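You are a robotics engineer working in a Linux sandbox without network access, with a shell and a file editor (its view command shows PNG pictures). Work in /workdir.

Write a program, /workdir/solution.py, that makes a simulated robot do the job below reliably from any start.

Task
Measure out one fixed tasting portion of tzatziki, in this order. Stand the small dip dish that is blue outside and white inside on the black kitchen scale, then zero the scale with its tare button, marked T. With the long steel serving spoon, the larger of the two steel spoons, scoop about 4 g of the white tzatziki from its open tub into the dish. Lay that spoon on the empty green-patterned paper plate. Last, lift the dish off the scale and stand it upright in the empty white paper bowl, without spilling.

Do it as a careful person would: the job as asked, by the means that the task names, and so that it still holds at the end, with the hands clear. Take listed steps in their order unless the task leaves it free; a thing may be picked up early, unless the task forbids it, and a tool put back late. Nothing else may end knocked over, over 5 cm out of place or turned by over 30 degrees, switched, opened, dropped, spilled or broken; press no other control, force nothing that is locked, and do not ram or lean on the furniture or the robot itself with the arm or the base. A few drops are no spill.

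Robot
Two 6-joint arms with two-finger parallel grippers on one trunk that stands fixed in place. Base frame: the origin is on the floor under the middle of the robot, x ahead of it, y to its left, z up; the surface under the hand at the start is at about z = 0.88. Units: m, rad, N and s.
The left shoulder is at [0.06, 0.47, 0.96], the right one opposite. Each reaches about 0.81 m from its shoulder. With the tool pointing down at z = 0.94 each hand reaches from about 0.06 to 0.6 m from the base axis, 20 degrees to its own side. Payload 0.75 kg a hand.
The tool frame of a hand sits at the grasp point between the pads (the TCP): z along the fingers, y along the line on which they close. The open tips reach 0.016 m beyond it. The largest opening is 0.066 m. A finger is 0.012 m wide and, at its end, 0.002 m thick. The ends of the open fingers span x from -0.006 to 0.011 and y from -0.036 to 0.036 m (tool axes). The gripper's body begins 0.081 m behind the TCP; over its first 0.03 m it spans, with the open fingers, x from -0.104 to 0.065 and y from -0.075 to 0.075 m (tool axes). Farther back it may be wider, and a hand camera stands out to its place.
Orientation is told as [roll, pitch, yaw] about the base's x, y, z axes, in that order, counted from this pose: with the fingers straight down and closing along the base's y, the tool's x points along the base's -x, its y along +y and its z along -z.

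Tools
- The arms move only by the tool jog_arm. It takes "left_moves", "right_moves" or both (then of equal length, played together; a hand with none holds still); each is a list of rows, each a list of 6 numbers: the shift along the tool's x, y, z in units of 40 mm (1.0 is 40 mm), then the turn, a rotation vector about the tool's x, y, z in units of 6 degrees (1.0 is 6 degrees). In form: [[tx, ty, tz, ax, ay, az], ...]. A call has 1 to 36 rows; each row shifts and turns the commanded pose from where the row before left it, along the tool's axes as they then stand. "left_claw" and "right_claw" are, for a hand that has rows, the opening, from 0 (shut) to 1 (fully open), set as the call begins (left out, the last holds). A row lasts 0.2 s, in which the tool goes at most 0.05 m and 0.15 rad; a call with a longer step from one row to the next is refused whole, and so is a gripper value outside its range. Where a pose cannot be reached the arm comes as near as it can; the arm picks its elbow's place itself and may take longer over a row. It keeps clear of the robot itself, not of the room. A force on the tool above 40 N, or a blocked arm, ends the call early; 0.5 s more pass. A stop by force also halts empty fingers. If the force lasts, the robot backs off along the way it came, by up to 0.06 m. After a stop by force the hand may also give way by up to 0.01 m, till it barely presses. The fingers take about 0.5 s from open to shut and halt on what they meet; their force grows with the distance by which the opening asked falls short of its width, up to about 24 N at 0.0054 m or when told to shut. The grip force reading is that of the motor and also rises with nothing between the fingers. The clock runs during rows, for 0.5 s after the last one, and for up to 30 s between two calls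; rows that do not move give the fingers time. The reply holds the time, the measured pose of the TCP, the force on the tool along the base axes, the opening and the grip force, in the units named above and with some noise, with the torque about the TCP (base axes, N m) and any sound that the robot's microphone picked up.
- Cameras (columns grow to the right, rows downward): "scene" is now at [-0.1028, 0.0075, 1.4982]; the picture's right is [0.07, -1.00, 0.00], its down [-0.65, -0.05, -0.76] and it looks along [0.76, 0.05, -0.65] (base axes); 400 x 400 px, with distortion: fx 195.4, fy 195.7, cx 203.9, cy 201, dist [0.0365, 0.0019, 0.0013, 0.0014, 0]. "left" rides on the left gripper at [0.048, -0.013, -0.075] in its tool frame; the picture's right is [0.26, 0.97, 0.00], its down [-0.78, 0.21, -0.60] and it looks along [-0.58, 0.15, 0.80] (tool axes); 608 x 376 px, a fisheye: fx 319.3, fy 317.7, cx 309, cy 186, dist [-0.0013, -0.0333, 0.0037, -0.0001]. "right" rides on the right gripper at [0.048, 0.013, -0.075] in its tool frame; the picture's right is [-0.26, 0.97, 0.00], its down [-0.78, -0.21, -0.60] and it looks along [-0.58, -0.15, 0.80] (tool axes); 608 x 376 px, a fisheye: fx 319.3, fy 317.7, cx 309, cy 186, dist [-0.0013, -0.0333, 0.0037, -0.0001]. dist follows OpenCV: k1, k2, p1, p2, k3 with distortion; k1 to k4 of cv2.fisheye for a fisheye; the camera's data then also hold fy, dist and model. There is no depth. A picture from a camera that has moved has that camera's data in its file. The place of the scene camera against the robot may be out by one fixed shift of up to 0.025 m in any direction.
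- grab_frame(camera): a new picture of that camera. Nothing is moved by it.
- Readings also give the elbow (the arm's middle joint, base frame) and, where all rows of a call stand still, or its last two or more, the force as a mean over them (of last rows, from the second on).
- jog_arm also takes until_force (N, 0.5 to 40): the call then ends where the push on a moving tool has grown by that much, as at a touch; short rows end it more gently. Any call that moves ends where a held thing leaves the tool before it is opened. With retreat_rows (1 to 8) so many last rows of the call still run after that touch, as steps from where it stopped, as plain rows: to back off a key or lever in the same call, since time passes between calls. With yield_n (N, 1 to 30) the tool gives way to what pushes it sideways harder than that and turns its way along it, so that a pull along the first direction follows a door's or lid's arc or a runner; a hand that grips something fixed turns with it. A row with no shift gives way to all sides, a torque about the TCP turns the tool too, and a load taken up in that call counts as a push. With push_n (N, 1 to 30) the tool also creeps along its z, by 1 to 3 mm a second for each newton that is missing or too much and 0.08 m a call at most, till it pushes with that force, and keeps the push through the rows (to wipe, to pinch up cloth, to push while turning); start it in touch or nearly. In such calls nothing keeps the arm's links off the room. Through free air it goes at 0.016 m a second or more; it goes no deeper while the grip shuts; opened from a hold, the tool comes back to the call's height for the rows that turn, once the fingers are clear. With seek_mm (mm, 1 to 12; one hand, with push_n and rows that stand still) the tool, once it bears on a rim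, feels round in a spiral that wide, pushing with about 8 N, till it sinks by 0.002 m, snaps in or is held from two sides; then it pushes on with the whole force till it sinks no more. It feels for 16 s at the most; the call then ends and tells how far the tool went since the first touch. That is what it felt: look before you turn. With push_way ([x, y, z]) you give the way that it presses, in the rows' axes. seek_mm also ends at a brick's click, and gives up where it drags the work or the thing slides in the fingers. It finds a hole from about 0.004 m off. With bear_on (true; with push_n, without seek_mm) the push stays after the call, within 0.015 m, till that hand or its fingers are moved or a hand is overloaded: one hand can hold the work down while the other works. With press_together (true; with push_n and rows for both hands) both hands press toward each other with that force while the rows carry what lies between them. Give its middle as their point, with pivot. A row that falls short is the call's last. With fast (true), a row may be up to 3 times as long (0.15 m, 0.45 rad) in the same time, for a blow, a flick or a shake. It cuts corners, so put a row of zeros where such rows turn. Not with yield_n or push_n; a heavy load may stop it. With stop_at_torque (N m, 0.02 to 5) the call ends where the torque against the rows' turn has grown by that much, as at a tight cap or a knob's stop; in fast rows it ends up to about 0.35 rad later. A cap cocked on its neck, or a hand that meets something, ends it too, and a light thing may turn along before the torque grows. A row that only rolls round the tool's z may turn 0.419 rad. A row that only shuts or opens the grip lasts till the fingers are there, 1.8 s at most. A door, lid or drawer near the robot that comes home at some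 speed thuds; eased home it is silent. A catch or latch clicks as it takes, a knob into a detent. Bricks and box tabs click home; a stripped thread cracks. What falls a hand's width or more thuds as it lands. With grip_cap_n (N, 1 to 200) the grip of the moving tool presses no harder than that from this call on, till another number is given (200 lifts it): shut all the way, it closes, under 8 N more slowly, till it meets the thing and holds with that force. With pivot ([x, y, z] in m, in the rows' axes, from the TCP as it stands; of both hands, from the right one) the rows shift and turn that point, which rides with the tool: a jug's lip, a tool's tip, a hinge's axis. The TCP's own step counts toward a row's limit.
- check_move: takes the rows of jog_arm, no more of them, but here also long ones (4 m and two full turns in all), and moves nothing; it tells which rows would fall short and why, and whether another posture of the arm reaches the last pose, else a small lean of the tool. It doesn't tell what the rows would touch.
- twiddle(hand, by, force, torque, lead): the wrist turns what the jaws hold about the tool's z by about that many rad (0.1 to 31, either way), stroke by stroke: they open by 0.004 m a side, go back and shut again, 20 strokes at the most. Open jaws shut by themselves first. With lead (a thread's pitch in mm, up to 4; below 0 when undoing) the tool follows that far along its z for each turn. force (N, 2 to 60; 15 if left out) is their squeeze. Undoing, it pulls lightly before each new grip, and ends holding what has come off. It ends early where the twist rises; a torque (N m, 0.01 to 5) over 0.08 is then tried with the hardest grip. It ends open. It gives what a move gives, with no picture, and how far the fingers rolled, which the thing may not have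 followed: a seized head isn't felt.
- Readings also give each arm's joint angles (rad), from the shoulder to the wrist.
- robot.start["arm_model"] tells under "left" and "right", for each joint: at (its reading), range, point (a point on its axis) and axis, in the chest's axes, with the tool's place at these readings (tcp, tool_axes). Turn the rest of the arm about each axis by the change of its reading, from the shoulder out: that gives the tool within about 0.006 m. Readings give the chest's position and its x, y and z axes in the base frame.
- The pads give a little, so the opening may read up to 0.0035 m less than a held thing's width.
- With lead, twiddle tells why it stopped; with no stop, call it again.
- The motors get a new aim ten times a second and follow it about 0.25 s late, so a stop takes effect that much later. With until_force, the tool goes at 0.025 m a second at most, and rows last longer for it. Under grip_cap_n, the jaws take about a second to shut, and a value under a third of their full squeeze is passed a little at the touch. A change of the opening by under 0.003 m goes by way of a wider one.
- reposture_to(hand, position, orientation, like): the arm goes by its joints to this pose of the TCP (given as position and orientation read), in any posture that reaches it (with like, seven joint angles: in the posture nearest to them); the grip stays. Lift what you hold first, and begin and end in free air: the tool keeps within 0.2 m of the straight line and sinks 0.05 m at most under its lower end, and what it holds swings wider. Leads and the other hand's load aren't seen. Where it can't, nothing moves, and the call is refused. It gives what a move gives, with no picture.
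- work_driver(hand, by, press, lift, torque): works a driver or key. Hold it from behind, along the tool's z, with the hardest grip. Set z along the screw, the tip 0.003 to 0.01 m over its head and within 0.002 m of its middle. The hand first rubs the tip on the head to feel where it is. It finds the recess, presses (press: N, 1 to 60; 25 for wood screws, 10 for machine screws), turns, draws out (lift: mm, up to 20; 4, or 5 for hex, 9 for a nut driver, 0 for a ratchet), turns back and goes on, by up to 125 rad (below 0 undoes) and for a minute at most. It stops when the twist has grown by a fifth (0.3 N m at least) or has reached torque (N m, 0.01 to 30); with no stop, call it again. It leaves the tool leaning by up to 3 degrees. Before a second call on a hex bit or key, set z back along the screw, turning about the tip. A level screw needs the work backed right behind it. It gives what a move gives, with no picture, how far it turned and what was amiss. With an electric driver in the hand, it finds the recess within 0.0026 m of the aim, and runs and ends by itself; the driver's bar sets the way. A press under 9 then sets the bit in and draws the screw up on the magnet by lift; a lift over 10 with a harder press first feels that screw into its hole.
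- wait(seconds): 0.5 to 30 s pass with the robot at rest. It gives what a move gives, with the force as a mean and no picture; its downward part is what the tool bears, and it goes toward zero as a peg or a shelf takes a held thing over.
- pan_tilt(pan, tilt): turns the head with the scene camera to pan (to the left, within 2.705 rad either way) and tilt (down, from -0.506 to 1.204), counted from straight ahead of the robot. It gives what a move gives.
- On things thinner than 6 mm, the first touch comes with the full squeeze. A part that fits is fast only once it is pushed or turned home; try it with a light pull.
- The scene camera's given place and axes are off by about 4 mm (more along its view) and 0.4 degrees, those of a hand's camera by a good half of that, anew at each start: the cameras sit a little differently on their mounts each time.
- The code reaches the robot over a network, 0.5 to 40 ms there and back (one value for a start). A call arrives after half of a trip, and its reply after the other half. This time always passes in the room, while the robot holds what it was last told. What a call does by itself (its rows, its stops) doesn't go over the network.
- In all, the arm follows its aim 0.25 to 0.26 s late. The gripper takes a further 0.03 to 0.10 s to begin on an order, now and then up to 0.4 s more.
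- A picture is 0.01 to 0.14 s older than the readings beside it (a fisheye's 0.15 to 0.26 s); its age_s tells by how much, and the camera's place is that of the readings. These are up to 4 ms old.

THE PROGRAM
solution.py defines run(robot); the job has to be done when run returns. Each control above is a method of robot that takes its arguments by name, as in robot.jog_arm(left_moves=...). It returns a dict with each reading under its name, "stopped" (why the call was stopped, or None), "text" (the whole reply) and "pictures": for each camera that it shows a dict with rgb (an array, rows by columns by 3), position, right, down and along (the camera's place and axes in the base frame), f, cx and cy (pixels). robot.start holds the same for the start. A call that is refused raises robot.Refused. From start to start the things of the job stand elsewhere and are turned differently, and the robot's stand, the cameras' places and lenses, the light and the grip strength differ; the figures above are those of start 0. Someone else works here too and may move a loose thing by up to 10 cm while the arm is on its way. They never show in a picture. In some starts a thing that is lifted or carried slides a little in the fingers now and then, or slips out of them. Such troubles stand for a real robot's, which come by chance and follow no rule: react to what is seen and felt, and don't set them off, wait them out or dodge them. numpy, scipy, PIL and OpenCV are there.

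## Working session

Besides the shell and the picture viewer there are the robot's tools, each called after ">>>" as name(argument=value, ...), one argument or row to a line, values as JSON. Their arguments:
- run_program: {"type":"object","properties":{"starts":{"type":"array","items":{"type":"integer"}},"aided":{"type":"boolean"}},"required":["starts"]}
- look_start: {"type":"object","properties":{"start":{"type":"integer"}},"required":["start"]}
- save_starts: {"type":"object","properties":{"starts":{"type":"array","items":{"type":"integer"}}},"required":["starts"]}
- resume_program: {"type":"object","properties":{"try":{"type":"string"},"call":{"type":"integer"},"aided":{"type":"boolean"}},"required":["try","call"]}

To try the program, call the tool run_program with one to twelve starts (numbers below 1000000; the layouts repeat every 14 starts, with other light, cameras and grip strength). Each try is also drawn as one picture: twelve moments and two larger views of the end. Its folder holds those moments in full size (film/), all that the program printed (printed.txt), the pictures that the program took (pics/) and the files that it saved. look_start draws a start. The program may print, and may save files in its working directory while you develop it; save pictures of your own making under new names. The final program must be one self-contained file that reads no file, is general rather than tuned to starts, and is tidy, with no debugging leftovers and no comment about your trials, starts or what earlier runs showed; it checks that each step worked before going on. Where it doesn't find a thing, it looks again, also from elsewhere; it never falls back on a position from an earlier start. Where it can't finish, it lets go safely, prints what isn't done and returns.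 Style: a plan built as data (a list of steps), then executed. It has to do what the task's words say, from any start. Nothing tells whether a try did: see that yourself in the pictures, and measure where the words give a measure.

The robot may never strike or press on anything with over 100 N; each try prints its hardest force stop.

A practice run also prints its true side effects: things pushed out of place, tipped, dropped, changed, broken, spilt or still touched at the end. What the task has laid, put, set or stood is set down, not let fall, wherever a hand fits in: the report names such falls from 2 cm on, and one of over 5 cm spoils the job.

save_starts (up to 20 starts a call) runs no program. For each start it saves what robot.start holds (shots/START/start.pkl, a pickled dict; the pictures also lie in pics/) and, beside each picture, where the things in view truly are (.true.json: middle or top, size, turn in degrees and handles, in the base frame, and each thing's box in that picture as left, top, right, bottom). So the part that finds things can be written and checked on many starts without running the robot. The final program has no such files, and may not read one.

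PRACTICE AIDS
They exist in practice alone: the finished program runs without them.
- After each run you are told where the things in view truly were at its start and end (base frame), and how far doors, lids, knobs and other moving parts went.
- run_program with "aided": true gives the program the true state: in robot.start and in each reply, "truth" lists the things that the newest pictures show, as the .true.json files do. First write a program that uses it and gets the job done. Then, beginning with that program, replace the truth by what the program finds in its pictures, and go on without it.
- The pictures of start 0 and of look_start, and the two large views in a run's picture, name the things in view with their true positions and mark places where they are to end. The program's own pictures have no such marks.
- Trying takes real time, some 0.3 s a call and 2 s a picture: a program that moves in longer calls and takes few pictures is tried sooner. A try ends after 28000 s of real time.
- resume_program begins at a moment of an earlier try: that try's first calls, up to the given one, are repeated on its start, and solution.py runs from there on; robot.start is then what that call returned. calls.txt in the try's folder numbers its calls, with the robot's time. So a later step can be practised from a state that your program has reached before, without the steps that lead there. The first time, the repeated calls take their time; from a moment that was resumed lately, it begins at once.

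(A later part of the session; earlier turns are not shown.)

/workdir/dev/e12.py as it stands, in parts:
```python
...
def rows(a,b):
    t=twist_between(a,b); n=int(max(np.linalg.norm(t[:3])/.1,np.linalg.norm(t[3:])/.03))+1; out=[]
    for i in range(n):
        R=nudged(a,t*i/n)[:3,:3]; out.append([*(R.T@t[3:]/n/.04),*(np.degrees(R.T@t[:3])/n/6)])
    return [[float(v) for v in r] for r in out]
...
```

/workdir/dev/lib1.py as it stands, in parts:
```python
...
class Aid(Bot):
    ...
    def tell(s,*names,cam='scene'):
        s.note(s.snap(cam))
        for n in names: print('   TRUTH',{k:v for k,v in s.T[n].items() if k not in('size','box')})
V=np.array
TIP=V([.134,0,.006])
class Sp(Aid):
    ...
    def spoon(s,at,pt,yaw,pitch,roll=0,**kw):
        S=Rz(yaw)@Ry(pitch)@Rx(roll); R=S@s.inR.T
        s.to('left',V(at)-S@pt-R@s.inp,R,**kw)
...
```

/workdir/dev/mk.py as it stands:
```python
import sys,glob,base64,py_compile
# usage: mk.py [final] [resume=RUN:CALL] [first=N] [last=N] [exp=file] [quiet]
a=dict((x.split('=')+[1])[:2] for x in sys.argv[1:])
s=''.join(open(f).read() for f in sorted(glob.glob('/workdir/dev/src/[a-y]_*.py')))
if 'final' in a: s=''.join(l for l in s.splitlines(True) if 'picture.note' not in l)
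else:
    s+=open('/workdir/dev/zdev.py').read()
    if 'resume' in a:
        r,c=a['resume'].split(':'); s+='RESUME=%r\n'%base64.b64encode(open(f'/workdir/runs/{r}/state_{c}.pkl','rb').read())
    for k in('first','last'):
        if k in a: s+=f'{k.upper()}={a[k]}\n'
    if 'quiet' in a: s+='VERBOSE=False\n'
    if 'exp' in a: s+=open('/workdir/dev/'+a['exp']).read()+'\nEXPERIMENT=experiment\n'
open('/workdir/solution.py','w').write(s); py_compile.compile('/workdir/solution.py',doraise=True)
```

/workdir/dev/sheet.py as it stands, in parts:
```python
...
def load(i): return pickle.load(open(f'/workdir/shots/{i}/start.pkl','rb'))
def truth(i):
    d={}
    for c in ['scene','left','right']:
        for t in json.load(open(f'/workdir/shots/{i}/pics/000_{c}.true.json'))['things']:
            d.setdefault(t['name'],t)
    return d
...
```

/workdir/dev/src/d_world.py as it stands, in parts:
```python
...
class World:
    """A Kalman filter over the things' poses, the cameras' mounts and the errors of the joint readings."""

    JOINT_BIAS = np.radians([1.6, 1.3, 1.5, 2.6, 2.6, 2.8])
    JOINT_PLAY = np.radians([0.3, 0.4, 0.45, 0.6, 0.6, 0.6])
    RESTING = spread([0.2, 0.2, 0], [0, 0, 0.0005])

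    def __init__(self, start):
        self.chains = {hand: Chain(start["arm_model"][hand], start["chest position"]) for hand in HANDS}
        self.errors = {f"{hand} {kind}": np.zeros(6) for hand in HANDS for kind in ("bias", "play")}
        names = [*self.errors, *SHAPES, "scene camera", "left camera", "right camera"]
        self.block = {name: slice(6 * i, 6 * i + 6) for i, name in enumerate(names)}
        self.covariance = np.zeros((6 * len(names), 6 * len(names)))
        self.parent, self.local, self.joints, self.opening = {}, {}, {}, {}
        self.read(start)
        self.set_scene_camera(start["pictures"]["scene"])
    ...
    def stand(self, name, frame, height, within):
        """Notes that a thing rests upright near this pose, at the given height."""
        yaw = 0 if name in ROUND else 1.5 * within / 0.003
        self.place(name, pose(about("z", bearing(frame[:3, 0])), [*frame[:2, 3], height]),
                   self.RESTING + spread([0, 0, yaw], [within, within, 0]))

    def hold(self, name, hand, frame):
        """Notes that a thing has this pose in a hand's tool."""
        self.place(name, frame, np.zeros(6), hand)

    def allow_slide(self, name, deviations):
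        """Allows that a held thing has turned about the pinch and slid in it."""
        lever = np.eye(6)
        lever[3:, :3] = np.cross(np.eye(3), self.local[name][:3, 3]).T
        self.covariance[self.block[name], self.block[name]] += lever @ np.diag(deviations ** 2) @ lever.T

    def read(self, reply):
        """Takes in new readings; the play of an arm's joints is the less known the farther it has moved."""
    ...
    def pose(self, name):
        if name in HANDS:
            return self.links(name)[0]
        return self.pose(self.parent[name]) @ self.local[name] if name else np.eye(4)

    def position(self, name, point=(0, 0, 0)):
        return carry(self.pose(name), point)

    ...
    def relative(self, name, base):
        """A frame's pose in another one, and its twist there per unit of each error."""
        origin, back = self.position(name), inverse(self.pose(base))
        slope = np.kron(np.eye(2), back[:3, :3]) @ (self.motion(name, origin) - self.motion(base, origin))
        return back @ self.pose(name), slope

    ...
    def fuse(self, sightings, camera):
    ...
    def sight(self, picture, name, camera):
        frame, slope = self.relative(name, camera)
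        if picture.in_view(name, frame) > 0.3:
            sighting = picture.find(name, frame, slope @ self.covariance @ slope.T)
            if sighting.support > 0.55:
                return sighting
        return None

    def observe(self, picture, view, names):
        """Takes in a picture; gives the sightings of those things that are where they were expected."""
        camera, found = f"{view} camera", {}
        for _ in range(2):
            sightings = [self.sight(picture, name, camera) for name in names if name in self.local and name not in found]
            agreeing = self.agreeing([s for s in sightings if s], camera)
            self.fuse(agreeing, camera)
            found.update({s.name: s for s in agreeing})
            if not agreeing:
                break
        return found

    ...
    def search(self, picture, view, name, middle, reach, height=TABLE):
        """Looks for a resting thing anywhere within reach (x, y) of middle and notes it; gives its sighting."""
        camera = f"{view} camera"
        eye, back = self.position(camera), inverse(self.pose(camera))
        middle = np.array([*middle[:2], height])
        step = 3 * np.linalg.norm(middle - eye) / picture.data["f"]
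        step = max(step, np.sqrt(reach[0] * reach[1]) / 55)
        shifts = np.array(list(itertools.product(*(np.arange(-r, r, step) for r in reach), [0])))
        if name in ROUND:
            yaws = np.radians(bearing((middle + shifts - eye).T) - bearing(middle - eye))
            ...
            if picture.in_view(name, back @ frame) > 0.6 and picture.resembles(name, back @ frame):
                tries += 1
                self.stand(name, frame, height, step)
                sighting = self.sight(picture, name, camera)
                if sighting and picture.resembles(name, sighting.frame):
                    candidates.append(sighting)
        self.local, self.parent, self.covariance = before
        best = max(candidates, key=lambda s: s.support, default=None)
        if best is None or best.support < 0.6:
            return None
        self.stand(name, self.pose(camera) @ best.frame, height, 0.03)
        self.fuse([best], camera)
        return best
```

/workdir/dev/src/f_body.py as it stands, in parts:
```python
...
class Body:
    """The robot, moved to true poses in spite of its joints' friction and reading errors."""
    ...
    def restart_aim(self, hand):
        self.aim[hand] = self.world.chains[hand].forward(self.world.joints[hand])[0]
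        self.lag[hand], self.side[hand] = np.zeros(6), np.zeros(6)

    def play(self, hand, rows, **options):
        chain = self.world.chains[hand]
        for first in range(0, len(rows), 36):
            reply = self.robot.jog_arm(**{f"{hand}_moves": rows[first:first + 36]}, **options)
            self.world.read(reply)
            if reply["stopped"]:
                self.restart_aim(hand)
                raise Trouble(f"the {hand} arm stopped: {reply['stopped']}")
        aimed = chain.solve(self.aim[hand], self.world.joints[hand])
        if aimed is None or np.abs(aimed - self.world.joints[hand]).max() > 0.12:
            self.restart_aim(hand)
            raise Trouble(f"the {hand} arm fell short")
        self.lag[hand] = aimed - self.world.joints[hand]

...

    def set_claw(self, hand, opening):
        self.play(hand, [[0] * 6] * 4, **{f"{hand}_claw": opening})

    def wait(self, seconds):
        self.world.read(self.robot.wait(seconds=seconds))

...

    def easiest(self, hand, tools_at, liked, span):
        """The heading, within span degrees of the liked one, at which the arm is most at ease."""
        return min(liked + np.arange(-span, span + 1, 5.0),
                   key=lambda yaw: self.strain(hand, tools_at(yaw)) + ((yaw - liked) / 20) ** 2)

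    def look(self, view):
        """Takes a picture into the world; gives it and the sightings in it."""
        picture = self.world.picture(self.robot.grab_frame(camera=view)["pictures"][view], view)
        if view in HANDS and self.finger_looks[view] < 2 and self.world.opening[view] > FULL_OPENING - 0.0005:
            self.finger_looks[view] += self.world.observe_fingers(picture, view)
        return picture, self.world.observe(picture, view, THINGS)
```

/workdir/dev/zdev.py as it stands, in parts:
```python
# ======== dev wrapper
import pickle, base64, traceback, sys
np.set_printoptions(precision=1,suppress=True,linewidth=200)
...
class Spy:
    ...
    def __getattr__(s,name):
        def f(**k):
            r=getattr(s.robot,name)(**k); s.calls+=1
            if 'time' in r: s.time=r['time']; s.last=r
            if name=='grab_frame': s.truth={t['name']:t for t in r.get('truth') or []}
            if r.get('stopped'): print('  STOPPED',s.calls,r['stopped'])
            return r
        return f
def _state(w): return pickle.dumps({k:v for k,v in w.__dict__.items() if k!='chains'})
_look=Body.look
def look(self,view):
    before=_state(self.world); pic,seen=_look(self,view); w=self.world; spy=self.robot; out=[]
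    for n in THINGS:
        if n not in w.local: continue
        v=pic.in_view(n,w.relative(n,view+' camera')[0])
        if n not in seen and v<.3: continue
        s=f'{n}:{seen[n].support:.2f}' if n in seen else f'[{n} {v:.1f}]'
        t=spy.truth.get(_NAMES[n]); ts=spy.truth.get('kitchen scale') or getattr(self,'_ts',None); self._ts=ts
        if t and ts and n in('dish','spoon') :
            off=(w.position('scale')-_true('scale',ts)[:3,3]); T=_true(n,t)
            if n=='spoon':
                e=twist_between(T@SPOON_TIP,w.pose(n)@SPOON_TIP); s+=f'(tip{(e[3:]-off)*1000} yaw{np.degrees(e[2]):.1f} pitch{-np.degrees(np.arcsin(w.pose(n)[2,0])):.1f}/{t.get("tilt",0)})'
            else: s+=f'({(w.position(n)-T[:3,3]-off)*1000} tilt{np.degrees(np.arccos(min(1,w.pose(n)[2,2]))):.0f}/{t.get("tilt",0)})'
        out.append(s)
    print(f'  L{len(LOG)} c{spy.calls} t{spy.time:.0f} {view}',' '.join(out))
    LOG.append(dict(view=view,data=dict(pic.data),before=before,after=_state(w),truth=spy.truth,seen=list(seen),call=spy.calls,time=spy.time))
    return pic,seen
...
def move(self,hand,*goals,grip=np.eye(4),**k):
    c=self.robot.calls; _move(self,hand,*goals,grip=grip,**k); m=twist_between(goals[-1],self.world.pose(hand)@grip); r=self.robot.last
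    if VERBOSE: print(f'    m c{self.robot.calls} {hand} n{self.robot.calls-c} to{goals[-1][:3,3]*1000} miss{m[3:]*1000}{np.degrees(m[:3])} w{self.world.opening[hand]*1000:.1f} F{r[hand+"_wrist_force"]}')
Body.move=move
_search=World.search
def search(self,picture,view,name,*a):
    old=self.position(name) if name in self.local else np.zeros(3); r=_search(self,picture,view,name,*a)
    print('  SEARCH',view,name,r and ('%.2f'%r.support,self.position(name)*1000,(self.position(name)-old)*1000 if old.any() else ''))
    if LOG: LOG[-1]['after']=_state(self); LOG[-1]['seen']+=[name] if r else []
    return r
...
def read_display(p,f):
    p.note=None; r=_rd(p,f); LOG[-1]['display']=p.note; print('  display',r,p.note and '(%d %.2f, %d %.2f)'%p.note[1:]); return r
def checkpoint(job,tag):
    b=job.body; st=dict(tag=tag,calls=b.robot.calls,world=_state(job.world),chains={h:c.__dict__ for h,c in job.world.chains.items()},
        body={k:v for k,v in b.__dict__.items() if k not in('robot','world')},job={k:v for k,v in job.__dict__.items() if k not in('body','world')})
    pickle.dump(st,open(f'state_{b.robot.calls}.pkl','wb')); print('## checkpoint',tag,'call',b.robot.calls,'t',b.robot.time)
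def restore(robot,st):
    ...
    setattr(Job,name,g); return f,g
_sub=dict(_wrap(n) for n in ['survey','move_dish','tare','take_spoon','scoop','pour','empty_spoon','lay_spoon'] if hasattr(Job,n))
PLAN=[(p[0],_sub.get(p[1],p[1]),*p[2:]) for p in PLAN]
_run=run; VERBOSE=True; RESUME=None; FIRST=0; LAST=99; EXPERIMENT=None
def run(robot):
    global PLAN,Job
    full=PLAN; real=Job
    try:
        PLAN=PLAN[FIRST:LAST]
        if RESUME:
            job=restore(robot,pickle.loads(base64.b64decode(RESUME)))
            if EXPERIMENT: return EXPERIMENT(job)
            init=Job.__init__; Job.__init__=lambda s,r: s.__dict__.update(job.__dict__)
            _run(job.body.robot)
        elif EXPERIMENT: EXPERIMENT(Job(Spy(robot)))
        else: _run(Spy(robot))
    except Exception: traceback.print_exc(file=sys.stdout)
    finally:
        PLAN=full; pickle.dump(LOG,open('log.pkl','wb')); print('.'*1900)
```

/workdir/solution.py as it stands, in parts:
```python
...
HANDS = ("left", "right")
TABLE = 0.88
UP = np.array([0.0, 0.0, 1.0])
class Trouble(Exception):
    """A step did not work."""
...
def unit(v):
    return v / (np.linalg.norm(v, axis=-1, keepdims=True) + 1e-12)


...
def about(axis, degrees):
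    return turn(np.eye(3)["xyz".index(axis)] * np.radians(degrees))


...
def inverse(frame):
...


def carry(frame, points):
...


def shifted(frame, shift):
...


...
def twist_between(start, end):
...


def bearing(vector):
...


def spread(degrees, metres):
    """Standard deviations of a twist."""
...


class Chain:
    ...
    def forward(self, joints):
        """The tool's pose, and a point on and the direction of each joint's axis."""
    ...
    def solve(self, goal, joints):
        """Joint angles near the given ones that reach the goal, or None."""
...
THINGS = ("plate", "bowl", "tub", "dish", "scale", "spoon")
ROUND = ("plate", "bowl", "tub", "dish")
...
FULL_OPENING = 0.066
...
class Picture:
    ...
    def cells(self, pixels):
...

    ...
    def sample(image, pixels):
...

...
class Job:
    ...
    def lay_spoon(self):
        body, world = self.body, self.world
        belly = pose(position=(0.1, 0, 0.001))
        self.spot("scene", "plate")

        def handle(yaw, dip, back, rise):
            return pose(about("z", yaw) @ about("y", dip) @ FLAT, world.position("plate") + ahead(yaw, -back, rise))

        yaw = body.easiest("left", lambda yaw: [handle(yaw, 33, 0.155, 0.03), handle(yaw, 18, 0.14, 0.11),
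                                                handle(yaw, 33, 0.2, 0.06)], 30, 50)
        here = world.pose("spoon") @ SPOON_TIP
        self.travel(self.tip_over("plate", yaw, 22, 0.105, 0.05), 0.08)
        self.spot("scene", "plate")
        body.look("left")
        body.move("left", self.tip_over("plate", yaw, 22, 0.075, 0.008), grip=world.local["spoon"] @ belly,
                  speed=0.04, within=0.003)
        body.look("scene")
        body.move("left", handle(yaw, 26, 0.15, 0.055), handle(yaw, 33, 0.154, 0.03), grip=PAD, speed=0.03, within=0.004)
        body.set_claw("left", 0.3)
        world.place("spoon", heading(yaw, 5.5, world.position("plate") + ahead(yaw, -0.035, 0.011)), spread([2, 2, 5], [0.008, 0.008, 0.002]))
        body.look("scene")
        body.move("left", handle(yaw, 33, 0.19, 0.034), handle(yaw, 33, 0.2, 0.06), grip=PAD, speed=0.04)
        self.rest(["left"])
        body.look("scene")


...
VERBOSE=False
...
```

```bash
cd /workdir/dev; cp -r src src_old1; cat > src/g_job.py <<'E'


# ---------------------------------------------------------------- the job

DOWN = np.diag([-1.0, 1, -1])
FLAT = np.array([[0.0, 0, 1], [1, 0, 0], [0, 1, 0]])    # fingers ahead, one above the other
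PAD = pose(position=(0.003, 0, 0))                      # the middle of the pads, in the tool
FINGERTIP = pose(position=(0.003, 0, 0.016))
REST = {"left": pose(DOWN, (0.27, 0.42, 1.12)), "right": pose(DOWN, (0.27, -0.42, 1.12))}
LOOKOUTS = {"left": [(0.36, 0.3), (0.4, 0.08)], "right": [(0.36, -0.3), (0.4, -0.08)]}
WORK_AREA = (0.5, 0), (0.3, 0.6)                        # its middle and its half sizes

SEAT = {"scale": (0.018, 0, 0.018), "bowl": (0, 0, 0.002)}      # where the dish stands on them
HEIGHT = {"plate": 0.022, "bowl": 0.042, "tub": 0.067, "scale": 0.021, "spoon": 0.021}
RADIUS = {"plate": 0.129, "bowl": 0.09, "tub": 0.055, "scale": 0.135, "spoon": 0.134, "dish": 0.042}
HELD_WIDTH = {"dish": (0.003, 0.016), "spoon": (0.0007, 0.016)}
TARE_BUTTON = (-0.086, -0.055, 0.021)
DISH_PINCH = pose(about("y", -17) @ about("z", 90) @ DOWN, (-0.04, 0, 0.029))   # the pads on the dish's rim
DISH_SAG = 6
HANDLE_END = np.array([-0.119, 0, 0.002])               # where the pads take the spoon
SPOON_NECK = pose(DOWN, (0.005, 0, 0.022))              # the pads at its point of balance
SPOON_BELLY = pose(position=(0.1, 0, 0.001))
SPOON_TIP = pose(position=(0.133, 0, 0.018))
SPOON_SAG = 4.5
LEVEL = 14              # the spoon's pitch, in degrees, at which it keeps its load
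CARRYING_HEIGHT = 0.115


def heading(yaw, pitch, position):
    return pose(about("z", yaw) @ about("y", pitch), position)


def ahead(yaw, distance, rise=0.0):
    return about("z", yaw) @ [distance, 0, rise]


class Job:
    def __init__(self, robot):
        self.body = Body(robot)
        self.world = self.body.world
        self.lifted_from = {}
        self.spoon_laden = False

    # ---- finding things

    def free_hands(self):
        return [hand for hand in HANDS if not any(self.world.parent.get(name) == hand for name in THINGS)]

    def floor_of(self, name):
        """The height of what a thing stands on."""
        if name == "dish" and name in self.world.local:
            for support, half_sizes in (("scale", (0.11, 0.084)), ("bowl", (0.06, 0.06))):
                if support in self.world.local and all(np.abs(self.world.relative(name, support)[0][:2, 3]) < half_sizes):
                    return TABLE + SEAT[support][2]
        return TABLE

    def spot(self, view, name, area=None):
        """Looks for a thing at its last place, then around it or in the given area; tells whether it shows."""
        picture, seen = self.body.look(view)
        return name in seen or self.search(picture, view, name, area or (self.world.position(name), (0.13, 0.13)))

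    def search(self, picture, view, name, area):
        floor = self.floor_of(name)
        found = self.world.search(picture, view, name, *area, floor)
        if found and self.floor_of(name) != floor:
            found = self.world.search(picture, view, name, self.world.position(name), (0.04, 0.04), self.floor_of(name))
        return found

    def locate(self, name):
        """Makes sure where a thing is: if need be with the hands out of the way, then through their cameras."""
        if name in self.world.local and self.spot("scene", name):
            return
        self.rest()
        if self.spot("scene", name, WORK_AREA):
            return
        for hand in self.free_hands():
            self.body.open_wide(hand)
            for place in LOOKOUTS[hand]:
                self.body.move(hand, pose(about("y", -15) @ DOWN, (*place, 1.13)))
                if self.spot(hand, name, (np.add(place, (0.05, 0)), (0.22, 0.22))):
                    return self.rest()
            self.rest()
        raise Trouble(f"the {name} isn't to be seen")

    def survey(self):
        self.rest()
        picture, seen = self.body.look("scene")
        for name in [name for name in THINGS if name not in seen and not self.search(picture, "scene", name, WORK_AREA)]:
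            self.locate(name)
        for view in HANDS:
            self.body.look(view)

    def rest(self):
        for hand in self.free_hands():
            here = self.world.pose(hand)
            if np.linalg.norm(twist_between(here, REST[hand])) > 0.05:
                self.body.move(hand, shifted(here, UP * max(0, 1.06 - here[2, 3])))
                self.body.swing(hand, REST[hand])

    def close_in(self, hand, name, stations, grip):
        """Goes through stations (functions that give poses from the thing's place), looking at the thing from each."""
        for _ in range(4):
            for station in stations:
                goal = station()
                self.body.move(hand, goal, grip=grip, within=0.006)
                if not self.spot(hand, name) and not self.spot("scene", name):
                    raise Trouble(f"the {name} isn't where it was")
                if np.linalg.norm(twist_between(goal, station()) * [0.1, 0.1, 0.1, 1, 1, 1]) > 0.02:
                    self.body.move(hand, shifted(goal, UP * max(0, TABLE + 0.12 - goal[2, 3])), grip=grip)
                    break
            else:
                return
        raise Trouble(f"the {name} doesn't stay in place")

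    def grips(self, hand, name):
        return HELD_WIDTH[name][0] < self.world.opening[hand] < HELD_WIDTH[name][1]

    def check_grip(self, hand, name):
        if not self.grips(hand, name):
            raise Trouble(f"the {name} isn't in the fingers")

    # ---- the dish

    def seat(self, support):
        return self.world.position(support, SEAT[support])

    def dish_heading(self, position):
        return self.body.easiest("right", lambda yaw: [heading(yaw, 0, position + rise * UP) @ DISH_PINCH
                                                       for rise in (0, 0.07)], 0, 60)

    def take_dish(self):
        body, world = self.body, self.world
        yaw = self.dish_heading(world.position("dish"))

        def pinch(back, rise=0.0):
            return heading(yaw, 0, world.position("dish") + rise * UP) @ DISH_PINCH @ pose(position=(0, 0, -back))

        body.open_wide("right")
        self.close_in("right", "dish", [lambda: pinch(0.03, 0.08), lambda: pinch(0.032)], PAD)
        body.set_claw("right", 0.45)
        body.move("right", pinch(0.028), grip=PAD, within=0.003)
        body.move("right", pinch(0), grip=PAD, speed=0.04, within=0.0025)
        standing = self.lifted_from["dish"] = heading(yaw, 0, world.position("dish"))
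        body.set_claw("right", 0)
        self.check_grip("right", "dish")
        rim = standing @ pose(position=DISH_PINCH[:3, 3])
        world.hold("dish", "right", inverse(world.pose("right")) @ rim @ pose(about("y", DISH_SAG)) @ inverse(rim) @ standing)
        world.allow_slide("dish", spread(4, 0.003))
        body.move("right", shifted(world.pose("right"), 0.022 * UP), speed=0.04, within=0.006)
        self.check_grip("right", "dish")
        body.look("right")

    def move_held_dish(self, goal, speed, within):
        self.body.move("right", goal, grip=self.world.local["dish"], speed=speed, within=within)
        self.check_grip("right", "dish")

    def carry_dish(self, place):
        """Carries the dish to above a place, just high enough to pass over all that is in the way."""
        here = self.world.pose("dish")
        way = np.linspace(here[:2, 3], place[:2, 3], 30)
        height = TABLE + 0.02 + max([HEIGHT[name] for name in HEIGHT if np.linalg.norm(
            way - self.world.position(name)[:2], axis=1).min() < RADIUS[name] + RADIUS["dish"]], default=0)
        self.move_held_dish(heading(bearing(here[:3, 0]), 0, [*here[:2, 3], height]), 0.05, 0.005)
        self.move_held_dish(pose(place[:3, :3], [*place[:2, 3], height]), 0.07, 0.006)
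        self.world.allow_slide("dish", spread(2, 0.002))

    def set_dish_down(self, place):
        body, world = self.body, self.world
        self.move_held_dish(shifted(place, 0.008 * UP), 0.04, 0.003)
        self.move_held_dish(shifted(place, -0.002 * UP), 0.02, 0.004)
        body.set_claw("right", 0.35)
        world.stand("dish", world.pose("dish"), place[2, 3], 0.006)
        clear = world.pose("right") @ pose(position=(0, 0, -0.04))
        body.move("right", clear, speed=0.04)
        body.open_wide("right")
        body.move("right", shifted(clear, 0.06 * UP))

    def dish_is_on(self, support):
        return np.linalg.norm(self.world.position("dish") - self.seat(support)) < 0.025

    def move_dish(self, support):
        self.locate(support)
        self.locate("dish")
        if self.dish_is_on(support):
            return
        self.take_dish()
        for _ in range(4):
            place = heading(self.dish_heading(self.seat(support)), 0, self.seat(support))
            self.carry_dish(place)
            if not (support in self.body.look("right")[1]) | self.spot("scene", support):
                self.carry_dish(self.lifted_from["dish"])
                self.locate(support)
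            elif np.linalg.norm(self.seat(support) - place[:3, 3]) < 0.012:
                break
        else:
            raise Trouble(f"the {support} doesn't stay in view")
        self.set_dish_down(pose(place[:3, :3], self.seat(support)))
        if not self.spot("right", "dish"):
            self.locate("dish")
        if not self.dish_is_on(support):
            raise Trouble(f"the dish isn't standing in the middle of the {support}")

    # ---- the scale

    def watch_display(self, aside=0.0):
        """Brings the right camera to where it sees the display, the dish and the tub between the open fingers."""
        offset = about("z", bearing(self.world.pose("scale")[:3, 0]) + aside) @ [-0.11, -0.13, 0.19]
        along = unit(-offset)
        right = unit(np.cross(UP, along))
        camera = pose(np.array([right, np.cross(along, right), along]).T @ about("x", -8),
                      self.world.position("scale", (-0.05, 0, 0.018)) + offset)
        self.body.open_wide("right")
        if np.linalg.norm(twist_between(self.world.pose("right camera"), camera)) > 0.03:
            self.body.move("right", camera, grip=self.world.local["right camera"])

    def glance(self):
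        """The grams on the display, or None."""
        picture, seen = self.body.look("right", ["scale"])
        return read_display(picture, seen["scale"].frame) if seen else None

    def weigh(self):
        for aside in (0, 12, -12, 24):
            self.watch_display(aside)
            grams = self.glance()
            if grams is not None:
                return grams
            self.spot("right", "scale")
        raise Trouble("the display can't be read")

    def tare(self):
        body, world = self.body, self.world

        def finger(yaw, rise):
            return pose(about("z", yaw) @ about("y", -10) @ DOWN, world.position("scale", TARE_BUTTON) + rise * UP)

        self.locate("scale")
        for depth in (0.005, 0.008, 0.011):
            yaw = body.easiest("right", lambda yaw: [finger(yaw, 0.06)], 20, 40)
            body.open_wide("right")
            self.close_in("right", "scale", [lambda: finger(yaw, 0.1), lambda: finger(yaw, 0.05)], FINGERTIP)
            body.set_claw("right", 0)
            body.move("right", finger(yaw, 0.009), grip=FINGERTIP, speed=0.05, within=0.0025)
            body.move("right", finger(yaw, -depth), grip=FINGERTIP, speed=0.02)
            body.move("right", finger(yaw, 0.07), grip=FINGERTIP, speed=0.06)
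            if self.weigh() == 0:
                return
        raise Trouble("the scale doesn't show zero")

    # ---- taking the spoon and laying it down

    def table_edge(self):
        """The x of the table's front edge: the farthest long line at which the picture darkens toward the robot."""
        picture = self.body.look("scene")[0]
        x, y = np.meshgrid(np.arange(0.1, 0.5, 0.001), np.linspace(-0.35, 0.5, 200))
        pixels = picture.pixels(carry(inverse(self.world.pose("scene camera")), np.dstack([x, y, 0 * x + TABLE])))
        levels = np.ma.array(np.log(picture.sample(picture.rgb, pixels).mean(2) + 10),
                             mask=picture.free[picture.cells(pixels)] == 0)
        steps = np.ma.median(levels[:, 4:] - levels[:, :-4], axis=0).filled(0)
        peaks = np.flatnonzero((steps[1:-1] > 0.05) & (steps[1:-1] >= steps[:-2]) & (steps[1:-1] > steps[2:]))
        if not len(peaks):
            raise Trouble("the table's edge isn't to be seen")
        return x[0, peaks[-1] + 3]

    def spoon_overhangs(self, edge):
        return self.world.position("spoon", HANDLE_END)[0] < edge - 0.012 and self.world.pose("spoon")[0, 0] > 0.85

    def draw_spoon_to(self, edge):
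        """Shifts the spoon along the table till its handle stands out over the edge, where there is room."""
        body, world = self.body, self.world

        def crowding(place):
            line = carry(place, np.linspace(HANDLE_END, SPOON_TIP[:3, 3], 20))[:, :2]
            gaps = [np.linalg.norm(line - world.position(name)[:2], axis=1).min() - RADIUS[name] for name in RADIUS
                    if name != "spoon"]
            return 10 * max(0, 0.045 - min(gaps)) + np.linalg.norm(place[:3, 3] - world.position("spoon"))

        def neck(rise):
            return shifted(world.pose("spoon") @ SPOON_NECK, rise * UP)

        body.open_wide("left")
        self.close_in("left", "spoon", [lambda: neck(0.13), lambda: neck(0.06)], PAD)
        place = min((pose(position=(edge - 0.028 - HANDLE_END[0], y, TABLE)) for y in np.arange(0, 0.3, 0.01)), key=crowding)
        body.set_claw("left", 0.45)
        body.move("left", neck(0.02), grip=PAD, speed=0.06, within=0.003)
        body.move("left", neck(0), grip=PAD, speed=0.03, within=0.003)
        body.set_claw("left", 0)
        self.check_grip("left", "spoon")
        body.move("left", neck(0.008), shifted(place @ SPOON_NECK, 0.008 * UP), grip=PAD, speed=0.04, within=0.004)
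        body.move("left", place @ SPOON_NECK, grip=PAD, speed=0.02, within=0.004)
        body.set_claw("left", 0.45)
        world.stand("spoon", place, TABLE, 0.006)
        body.move("left", neck(0.13), grip=PAD, speed=0.08)

    def handle_pinch(self, spoon, dip, back=0.0, rise=0.0):
        yaw = bearing(spoon[:3, 0])
        return pose(about("z", yaw) @ about("y", dip) @ FLAT, carry(spoon, HANDLE_END) + ahead(yaw, -back, rise))

    def take_spoon(self):
        body, world = self.body, self.world

        def pinch(*how):
            return self.handle_pinch(world.pose("spoon"), *how)

        if world.parent["spoon"]:
            return
        self.locate("spoon")
        for _ in range(3):
            edge = self.table_edge()
            if not self.spoon_overhangs(edge):
                self.draw_spoon_to(edge)
            body.open_wide("left")
            self.close_in("left", "spoon", [lambda: pose(about("y", -10) @ DOWN, world.position("spoon", (-0.05, 0, 0.17))),
                                            lambda: pinch(40, 0.02, 0.14), lambda: pinch(22, 0.045, 0.065)], PAD)
            if self.spoon_overhangs(edge):
                break
            self.rest()
        else:
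            raise Trouble("the spoon's handle doesn't stand out over the table's edge")
        body.set_claw("left", 0.7)
        body.move("left", pinch(22, 0.042, 0.017), grip=PAD, speed=0.06, within=0.003)
        if "spoon" not in body.look("left")[1]:
            raise Trouble("the spoon isn't where it was")
        body.move("left", pinch(22), grip=PAD, speed=0.04, within=0.002)
        body.set_claw("left", 0)
        self.check_grip("left", "spoon")
        self.lifted_from["spoon"] = world.pose("spoon")
        handle = carry(inverse(world.pose("left")), world.position("spoon", HANDLE_END))
        body.move("left", pinch(8, 0, 0.05), grip=PAD, speed=0.04)
        world.hold("spoon", "left", pose(FLAT.T @ about("y", SPOON_SAG), handle * [1, 0, 1]) @ pose(position=-HANDLE_END))
        world.allow_slide("spoon", spread(2.5, 0.002))
        self.check_grip("left", "spoon")
        self.look_at_spoon()

    def set_spoon_down(self, place, dip):
        """Rests the spoon's bowl, then its handle, so that it has the given pose; the fingers end at this dip."""
        body, world = self.body, self.world
        yaw = bearing(place[:3, 0])
        belly = heading(yaw, 22, carry(place, SPOON_BELLY[:3, 3]))
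        body.move("left", shifted(belly, 0.006 * UP), grip=world.local["spoon"] @ SPOON_BELLY, speed=0.04, within=0.003)
        body.move("left", self.handle_pinch(place, (22 + dip) / 2, -0.003, 0.025), self.handle_pinch(place, dip),
                  grip=PAD, speed=0.03, within=0.004)
        body.set_claw("left", 0.3)
        world.place("spoon", place, spread([2, 2, 4], [0.008, 0.008, 0.002]))
        body.move("left", self.handle_pinch(place, dip, 0.038, 0.004), self.handle_pinch(place, dip, 0.048, 0.03),
                  grip=PAD, speed=0.04)

    def lay_spoon(self):
        body, world = self.body, self.world

        def on_plate(yaw):
            return heading(yaw, 5.5, world.position("plate") + ahead(yaw, -0.035, 0.0145))

        self.locate("plate")
        if world.parent["spoon"] or not self.spoon_is_on_plate():
            self.take_spoon()
            for _ in range(4):
                yaw = body.easiest("left", lambda yaw: [self.handle_pinch(on_plate(yaw), *how) for how in (
                    (33, 0, 0), (18, -0.01, 0.08), (33, 0.048, 0.03))], 30, 50)
                if self.hover("plate", yaw, 22, 0.1, 0.05):
                    break
            else:
                raise Trouble("the plate doesn't stay in view")
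            self.set_spoon_down(on_plate(yaw), 33)
            world.stand("plate", world.pose("plate"), TABLE, 0.01)
            self.rest()
            if not self.spoon_is_on_plate():
                raise Trouble("the spoon isn't lying on the plate")

    def spoon_is_on_plate(self):
        for view in ("scene", "left"):
            if {"spoon", "plate"} <= set(self.body.look(view)[1]):
                return np.linalg.norm(self.world.position("spoon", (0.04, 0, 0)) - self.world.position("plate")) < 0.06
        return False

    # ---- working with the spoon

    def tip(self):
        return self.world.local["spoon"] @ SPOON_TIP

    def tip_over(self, name, yaw, pitch, beyond, height):
        """The pose of the spoon's tip at this height above the table, somewhat beyond a thing's middle."""
        return heading(yaw, pitch, [*(self.world.position(name) + ahead(yaw, beyond))[:2], TABLE + height])

    def spoon_heading(self, name, pitches, liked):
        return self.body.easiest("left", lambda yaw: [self.tip_over(name, yaw, pitch, 0.015, 0.07) @ inverse(self.tip())
                                                      for pitch in pitches], liked, 35)

    def steepest(self, name, yaw, most):
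        """The steepest pitch, up to most, at which the arm can hold the spoon over a thing."""
        return max((pitch for pitch in range(LEVEL, most + 1) if self.body.reaches(
            "left", self.tip_over(name, yaw, pitch, 0.012, 0.07) @ inverse(self.tip()))), default=LEVEL)

    def move_tip(self, *goals, speed=0.06, within=0.03):
        self.body.move("left", *goals, grip=self.tip(), speed=speed, within=within)
        self.check_grip("left", "spoon")

    def look_at_spoon(self):
        """Sees how the spoon lies in the fingers now; gives the names of all things that showed."""
        self.world.allow_slide("spoon", spread(0.5, 0.0005))
        seen = {name for view in HANDS for name in self.body.look(view)[1]}
        if "spoon" not in seen:
            raise Trouble("the spoon isn't to be seen in the fingers")
        return seen

    def hover(self, name, yaw, pitch, beyond, height):
        """Carries the spoon over everything to above a thing; tells whether the thing is still there."""
        here, place = self.world.pose("spoon") @ SPOON_TIP, self.world.position(name)
        above = self.tip_over(name, yaw, pitch, beyond, CARRYING_HEIGHT)
        if np.linalg.norm(here[:2, 3] - above[:2, 3]) > 0.03:
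            self.move_tip(shifted(here, UP * max(0, TABLE + CARRYING_HEIGHT - here[2, 3])), within=0.012)
            self.move_tip(above, speed=0.07)
        if name not in self.look_at_spoon() and not self.spot("scene", name) and not self.spot("right", name):
            self.locate(name)
        if np.linalg.norm(self.world.position(name) - place) > 0.015:
            return False
        self.move_tip(self.tip_over(name, yaw, pitch, beyond, height), speed=0.05, within=0.004)
        return True

    def go_over(self, name, pitches, beyond, height):
        """Takes the spoon to above the tub or the dish at the first of the pitches; gives a heading fit for all."""
        for _ in range(4):
            yaw = self.spoon_heading(name, pitches, -20)
            if self.hover(name, yaw, pitches[0], beyond, height):
                return yaw
        raise Trouble(f"the {name} doesn't stay in place")

    def scoop(self, depth):
        """Dips the spoon's tip to this height above the table, its neck clear of the tub's rim, and draws it out."""
        pitch = np.degrees(np.arcsin((0.076 - depth) / 0.1))
        yaw = self.go_over("tub", (pitch, LEVEL), 0.034, 0.08)
        self.move_tip(self.tip_over("tub", yaw, pitch, 0.034, 0.056), speed=0.03, within=0.004)
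        self.look_at_spoon()
        self.move_tip(self.tip_over("tub", yaw, pitch, 0.034, depth), speed=0.025, within=0.006)
        self.body.wait(1)
        self.spoon_laden = True
        self.move_tip(self.tip_over("tub", yaw, 23, 0.03, depth + 0.046), speed=0.15)

    def drain(self, pitch):
        """Rocks the spoon over the tub, so that all runs off that it doesn't hold at this pitch."""
        yaw = bearing(self.world.pose("spoon")[:3, 0])
        low, high = (self.tip_over("tub", yaw, angle, 0.02, 0.075) for angle in (pitch - 4, pitch))
        self.move_tip(*[high, high, high, low] * 3, speed=0.12)
        self.move_tip(self.tip_over("tub", yaw, LEVEL, 0.025, 0.085), speed=0.08)

    def pour(self, pitch, stride, grams):
        """Tips the spoon over the dish in short strokes, each steeper, till the display shows so many grams."""
        yaw = self.go_over("dish", (LEVEL, 38), 0.012, 0.072)
        steepest, shown = self.steepest("dish", yaw, 48), 0
        while shown < grams and pitch < steepest + 3:
            low, high = (self.tip_over("dish", yaw, min(pitch, steepest) - back, 0.012, 0.068) for back in (7, 0))
            self.move_tip(high, high, high, low, speed=0.11)
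            shown = max(shown, self.glance() or 0)
            pitch += stride if shown == 0 or shown == grams - 1 > 2 else stride / 2
        self.move_tip(self.tip_over("dish", yaw, LEVEL, 0.02, 0.08))
        return shown >= grams

    def measure_out(self, wanted):
        """Gives the dish nearly all from a full spoon, and the last gram from a nearly empty one."""
        self.take_spoon()
        self.locate("tub")
        self.watch_display()
        depth, grams, enough_left = 0.029, -1, False
        for _ in range(7):
            if self.spoon_laden:
                self.go_over("tub", (LEVEL, 35), 0.025, 0.085)
                self.body.wait(1)
            before, grams = grams, self.weigh()
            if grams >= wanted:
                return
            if not enough_left:
                depth = max(0.017, depth - 0.004 * (grams == before))
                self.scoop(depth)
            pitch = 24 if grams < wanted - 1 else 32
            self.drain(pitch)
            enough_left = self.pour(pitch, 1.5, max(wanted - 1, grams + 1))
        raise Trouble(f"the dish holds less than {wanted} g")

    def empty_spoon(self):
        if not self.world.parent["spoon"] or not self.spoon_laden:
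            return
        yaw = self.go_over("tub", (LEVEL, 55), 0.025, 0.085)
        steepest = self.steepest("tub", yaw, 62)
        low, high = (self.tip_over("tub", yaw, angle, 0.003, 0.072) for angle in (steepest - 5, steepest))
        self.move_tip(self.tip_over("tub", yaw, 35, 0.012, 0.078), high, speed=0.08)
        self.move_tip(*[low, high, high, high] * 2, speed=0.1)
        self.move_tip(self.tip_over("tub", yaw, 35, 0.012, 0.082), self.tip_over("tub", yaw, LEVEL, 0.025, 0.09), speed=0.08)
        self.spoon_laden = False

    # ---- when something goes wrong

    def recover(self):
        """Notes what has left the fingers, stands a held dish back, and takes the free hands away."""
        body, world = self.body, self.world
        body.wait(1)
        for name in HELD_WIDTH:
            if world.parent.get(name) and not self.grips(world.parent[name], name):
                world.stand(name, world.pose(name), TABLE, 0.01)
                world.stand(name, world.pose(name), self.floor_of(name), 0.01)
        if world.parent.get("dish"):
            self.carry_dish(self.lifted_from["dish"])
            self.set_dish_down(self.lifted_from["dish"])
        for hand in self.free_hands():
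            if world.position(hand)[2] < TABLE + 0.08:
                body.set_claw(hand, max(0.4, min(1, world.opening[hand] / FULL_OPENING)))
                body.move(hand, world.pose(hand) @ pose(position=(0, 0, -0.05)), speed=0.05)
        self.rest()

    def put_spoon_back(self):
        if self.world.parent.get("spoon"):
            here, place = self.world.pose("spoon") @ SPOON_TIP, self.lifted_from["spoon"]
            above = heading(bearing(place[:3, 0]), LEVEL, carry(place, SPOON_TIP[:3, 3]))
            self.move_tip(*(pose(frame[:3, :3], [*frame[:2, 3], TABLE + CARRYING_HEIGHT]) for frame in (here, above)))
            self.set_spoon_down(place, 22)

    def attempt(self, title, action, *arguments, tries=4):
        """Does a step, anew if it goes wrong; tells whether it worked."""
        for _ in range(tries):
            try:
                action(self, *arguments)
                return True
            except Trouble as trouble:
                print(f"Trying to {title}: {trouble}.")
            if action is not Job.recover:
                self.attempt("free the hands", Job.recover, tries=2)
        return False


PLAN = [
    ("find the things", Job.survey),
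    ("stand the dish on the scale", Job.move_dish, "scale"),
    ("zero the scale", Job.tare),
    ("scoop 4 g of tzatziki into the dish", Job.measure_out, 4),
    ("give what is left on the spoon back to the tub", Job.empty_spoon),
    ("lay the spoon on the plate", Job.lay_spoon),
    ("stand the dish in the bowl", Job.move_dish, "bowl"),
    ("take the hands away", Job.rest),
]
GIVING_UP = [
    ("give what is left on the spoon back to the tub", Job.empty_spoon),
    ("put the spoon back", Job.put_spoon_back),
    ("take the hands away", Job.rest),
]


def run(robot):
    job = Job(robot)
    for number, step in enumerate(PLAN):
        if not job.attempt(*step):
            for last_step in GIVING_UP:
                job.attempt(*last_step, tries=2)
            print("Not done: " + "; ".join(title for title, *_ in PLAN[number:]) + ".")
            return
E
python3 - <<'E'
import re
p='/workdir/dev/src/f_body.py'; s=open(p).read()
s=s.replace('''        for first in range(0, len(rows), 36):
            reply = self.robot.jog_arm(**{f"{hand}_moves": rows[first:first + 36]}, **options)
            self.world.read(reply)
            if reply["stopped"]:
                self.restart_aim(hand)
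                raise Trouble(f"the {hand} arm stopped: {reply['stopped']}")
''','''        for first in range(0, len(rows), 36):
            self.order(hand, self.robot.jog_arm, **{f"{hand}_moves": rows[first:first + 36]}, **options)
''')
s=s.replace('''    def play(self''','''    def order(self, hand, control, /, **arguments):
        try:
            reply = control(**arguments)
            self.world.read(reply)
            stopped = reply["stopped"]
        except self.robot.Refused as refusal:
            stopped = str(refusal)
        if stopped:
            self.restart_aim(hand)
            raise Trouble(f"the {hand} arm didn't finish its move ({stopped})")

    def play(self''')
s=s.replace('''    def set_claw(self''','''    def swing(self, hand, goal):
        """Takes an empty hand to a pose that points down: by its joints, if the straight way fails."""
        try:
            self.move(hand, goal)
        except Trouble:
            chain, like = self.world.chains[hand], np.zeros(7)
            like[chain.used] = chain.solve(goal, chain.home)
            self.order(hand, self.robot.reposture_to, hand=hand, position=goal[:3, 3].tolist(), orientation=[0, 0, 0],
                       like=like.tolist())
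            self.restart_aim(hand)

    def set_claw(self''')
s=s.replace('''    def wait(self''','''    def open_wide(self, hand):
        if self.world.opening[hand] < FULL_OPENING - 0.002:
            self.set_claw(hand, 1)

    def wait(self''')
s=s.replace('''    def easiest(self''','''    def reaches(self, hand, tool):
        chain = self.world.chains[hand]
        joints = chain.solve(tool, self.world.joints[hand])
        return joints is not None and np.linalg.norm(np.subtract(*chain.forward(joints)[1][[4, 1]])) < 0.585

    def easiest(self''')
s=s.replace('def look(self, view):','def look(self, view, names=THINGS):').replace('self.world.observe(picture, view, THINGS)','self.world.observe(picture, view, names)')
open(p,'w').write(s)
p='/workdir/dev/src/d_world.py'; s=open(p).read()
s=s.replace('''    def observe(self, picture, view, names):
        """Takes in a picture; gives the sightings of those things that are where they were expected."""
        camera, found = f"{view} camera", {}
''','''    def notice_slide(self, picture, name, camera):
        """Allows for a slide of a held thing if its outline is then met clearly better."""
        steady, covariance = self.sight(picture, name, camera), self.covariance.copy()
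        self.allow_slide(name, self.SLIDE)
        slid = self.sight(picture, name, camera)
        if not slid or slid.support < max(0.68, steady.support + 0.08 if steady else 0):
            self.covariance = covariance

    def observe(self, picture, view, names):
        """Takes in a picture; gives the sightings of those things that are where they were expected."""
        camera, found = f"{view} camera", {}
        for name in names:
            if self.parent.get(name) and view in HANDS:
                self.notice_slide(picture, name, camera)
''')
s=s.replace('''[0, 0, 0.0005])
''','''[0, 0, 0.0005])
    SLIDE = spread(4, 0.004)
''',1)
s=s.replace('''and notes it; gives its sighting."""''','''and notes it; tells whether it shows."""''')
s=s.replace('''        if best is None or best.support < 0.6:
            return None
''','''        if best is None or best.support < (0.8 if name in ROUND else 0.6):
            return False
''').replace('''        self.fuse([best], camera)
        return best
''','''        self.fuse([best], camera)
        return True
''')
open(p,'w').write(s)
p='/workdir/dev/zdev.py'; s=open(p).read()
s=s.replace('def look(self,view):','def look(self,view,names=THINGS):').replace('_look(self,view)','_look(self,view,names)').replace("    for n in THINGS:\n        if n not in w.local","    for n in names:\n        if n not in w.local")
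s=s.replace("('%.2f'%r.support,self.position","(self.position")
s=s.replace("import pickle, base64","import time as _time, pickle, base64\n_T0=_time.time()\nimport base64")
s=s.replace("'t',b.robot.time)","'t',b.robot.time,'real %.0f'%(_time.time()-_T0))")
s=s.replace("['survey','move_dish','tare','take_spoon','scoop','pour','empty_spoon','lay_spoon']","['survey','move_dish','tare','measure_out','take_spoon','draw_spoon_to','scoop','drain','pour','empty_spoon','lay_spoon','set_spoon_down','set_dish_down']")
s=s.replace("            if name=='grab_frame': s.truth={t['name']:t for t in r.get('truth') or []}\n","""            if name=='grab_frame':
                s.truth={t['name']:t for t in r.get('truth') or []}
                for n in('paper plate','paper bowl','tzatziki tub','kitchen scale','dip dish','serving spoon'):
                    if n in s.truth:
                        c=np.array(s.truth[n]['centre']); o=SEEN.get(n); SEEN[n]=c
                        if o is not None and np.abs(o-c).max()>.004 and max(o[2],c[2])<{'dip dish':.9,'serving spoon':.895}.get(n,1): print('  !!MOVED',n,o*1000,(c-o)*1000,s.truth[n].get('yaw'))
""").replace("LOG=[]\n","LOG=[]; SEEN={}\n")
s=s.replace("_search=World.search","""_ns=World.notice_slide
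def ns(self,picture,name,camera):
    c=self.covariance.trace(); _ns(self,picture,name,camera)
    if self.covariance.trace()>c: print('  SLIDE',name,camera)
World.notice_slide=ns
_search=World.search""")
s=s.replace("_run=run; VERBOSE","""def dry_measure(job,wanted):
    checkpoint(job,'measure'); job.take_spoon(); job.locate('tub'); job.watch_display()
    yaw=job.go_over("tub",(28,LEVEL),.034,.08); job.move_tip(job.tip_over("tub",yaw,28,.034,.056),speed=.03,within=.004); job.look_at_spoon()
    job.move_tip(job.tip_over("tub",yaw,23,.03,.08),speed=.03)
    yaw=job.go_over("dish",(LEVEL,38),.012,.072); st=job.steepest('dish',yaw,48); print('  DISH yaw',yaw,'steepest',st)
    for p in (26,st):
        lo,hi=(job.tip_over("dish",yaw,p-b,.012,.068) for b in (7,0)); job.move_tip(lo,speed=.05); job.move_tip(hi,hi,hi,lo,speed=.11); job.glance()
    job.move_tip(job.tip_over("dish",yaw,LEVEL,.02,.08)); job.spoon_laden=True; job.weigh()
DRY=False
_run=run; VERBOSE""")
s=s.replace("        PLAN=PLAN[FIRST:LAST]\n","        if DRY: PLAN=[(p[0],dry_measure,4) if 'scoop' in p[0] else p for p in PLAN]\n        PLAN=PLAN[FIRST:LAST]\n")
s=s.replace("print('.'*1900)","print('END real %.0f'%(_time.time()-_T0)); print('.'*1900)")
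open(p,'w').write(s)
p='/workdir/dev/mk.py'; s=open(p).read()
s=s.replace("    if 'quiet' in a","    if 'dry' in a: s+='DRY=True\\n'\n    if 'quiet' in a"); open(p,'w').write(s)
E
python3 mk.py dry; python3 -m pyflakes /workdir/solution.py 2>&1 | head; python3 -c "
import pickle; s=pickle.load(open('/workdir/shots/0/start.pkl','rb')); print(s['arm_model']['left']['axis'], s['left_joint angles'])"
```

```text
python3.13: No module named pyflakes
[[0.0, 0.0, -1.0], [0.8664, 0.4993, 0.0], [0.0, 0.0, 0.0], [0.8664, 0.4993, 0.0], [-0.4979, 0.864, -0.0744], [0.8666, 0.4991, -0.0031], [0.0096, -0.0105, 0.9999]] [1.047, 0.236, 0.0, 1.26, 0.003, 1.66, 1.045]
```

```bash
cd /workdir/dev; python3 - <<'E'
p='src/g_job.py'; s=open(p).read()
s=s.replace("ahead(yaw, -0.035, 0.0145)","ahead(yaw, -0.035, 0.011)")
s=s.replace("self.handle_pinch(place, (22 + dip) / 2, -0.003, 0.025), self.handle_pinch(place, dip),\n                  grip=PAD, speed=0.03, within=0.004)",
"self.handle_pinch(place, (22 + dip) / 2, -0.004, 0.03), self.handle_pinch(place, dip, 0, 0.005),\n                  grip=PAD, speed=0.03, within=0.004)")
s=s.replace("dip, 0.038, 0.004), self.handle_pinch(place, dip, 0.048, 0.03)","dip, 0.038, 0.009), self.handle_pinch(place, dip, 0.048, 0.035)")
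s=s.replace("(33, 0, 0), (18, -0.01, 0.08), (33, 0.048, 0.03))","(33, 0, 0.005), (18, -0.01, 0.085), (33, 0.048, 0.035))")
open(p,'w').write(s)
E
python3 mk.py dry; cat > s.sh <<'E'
#!/bin/bash
# s.sh RUNPREFIX : short digest of a batch
for d in $(ls -d /workdir/runs/$1_start* | sort -t t -k3 -n); do echo "=== $(basename $d) $(grep -E '^END' $d/printed.txt)"; grep -E "Trying|Not done|!!MOVED|SLIDE|STOPPED|Error|DISH|${2:-zzzz}" $d/printed.txt | sed -E 's/ +/ /g; s/\[ /[/g' | cut -c1-170 | head -${3:-14}; done
E
chmod +x s.sh
```

```text
(no output)
```

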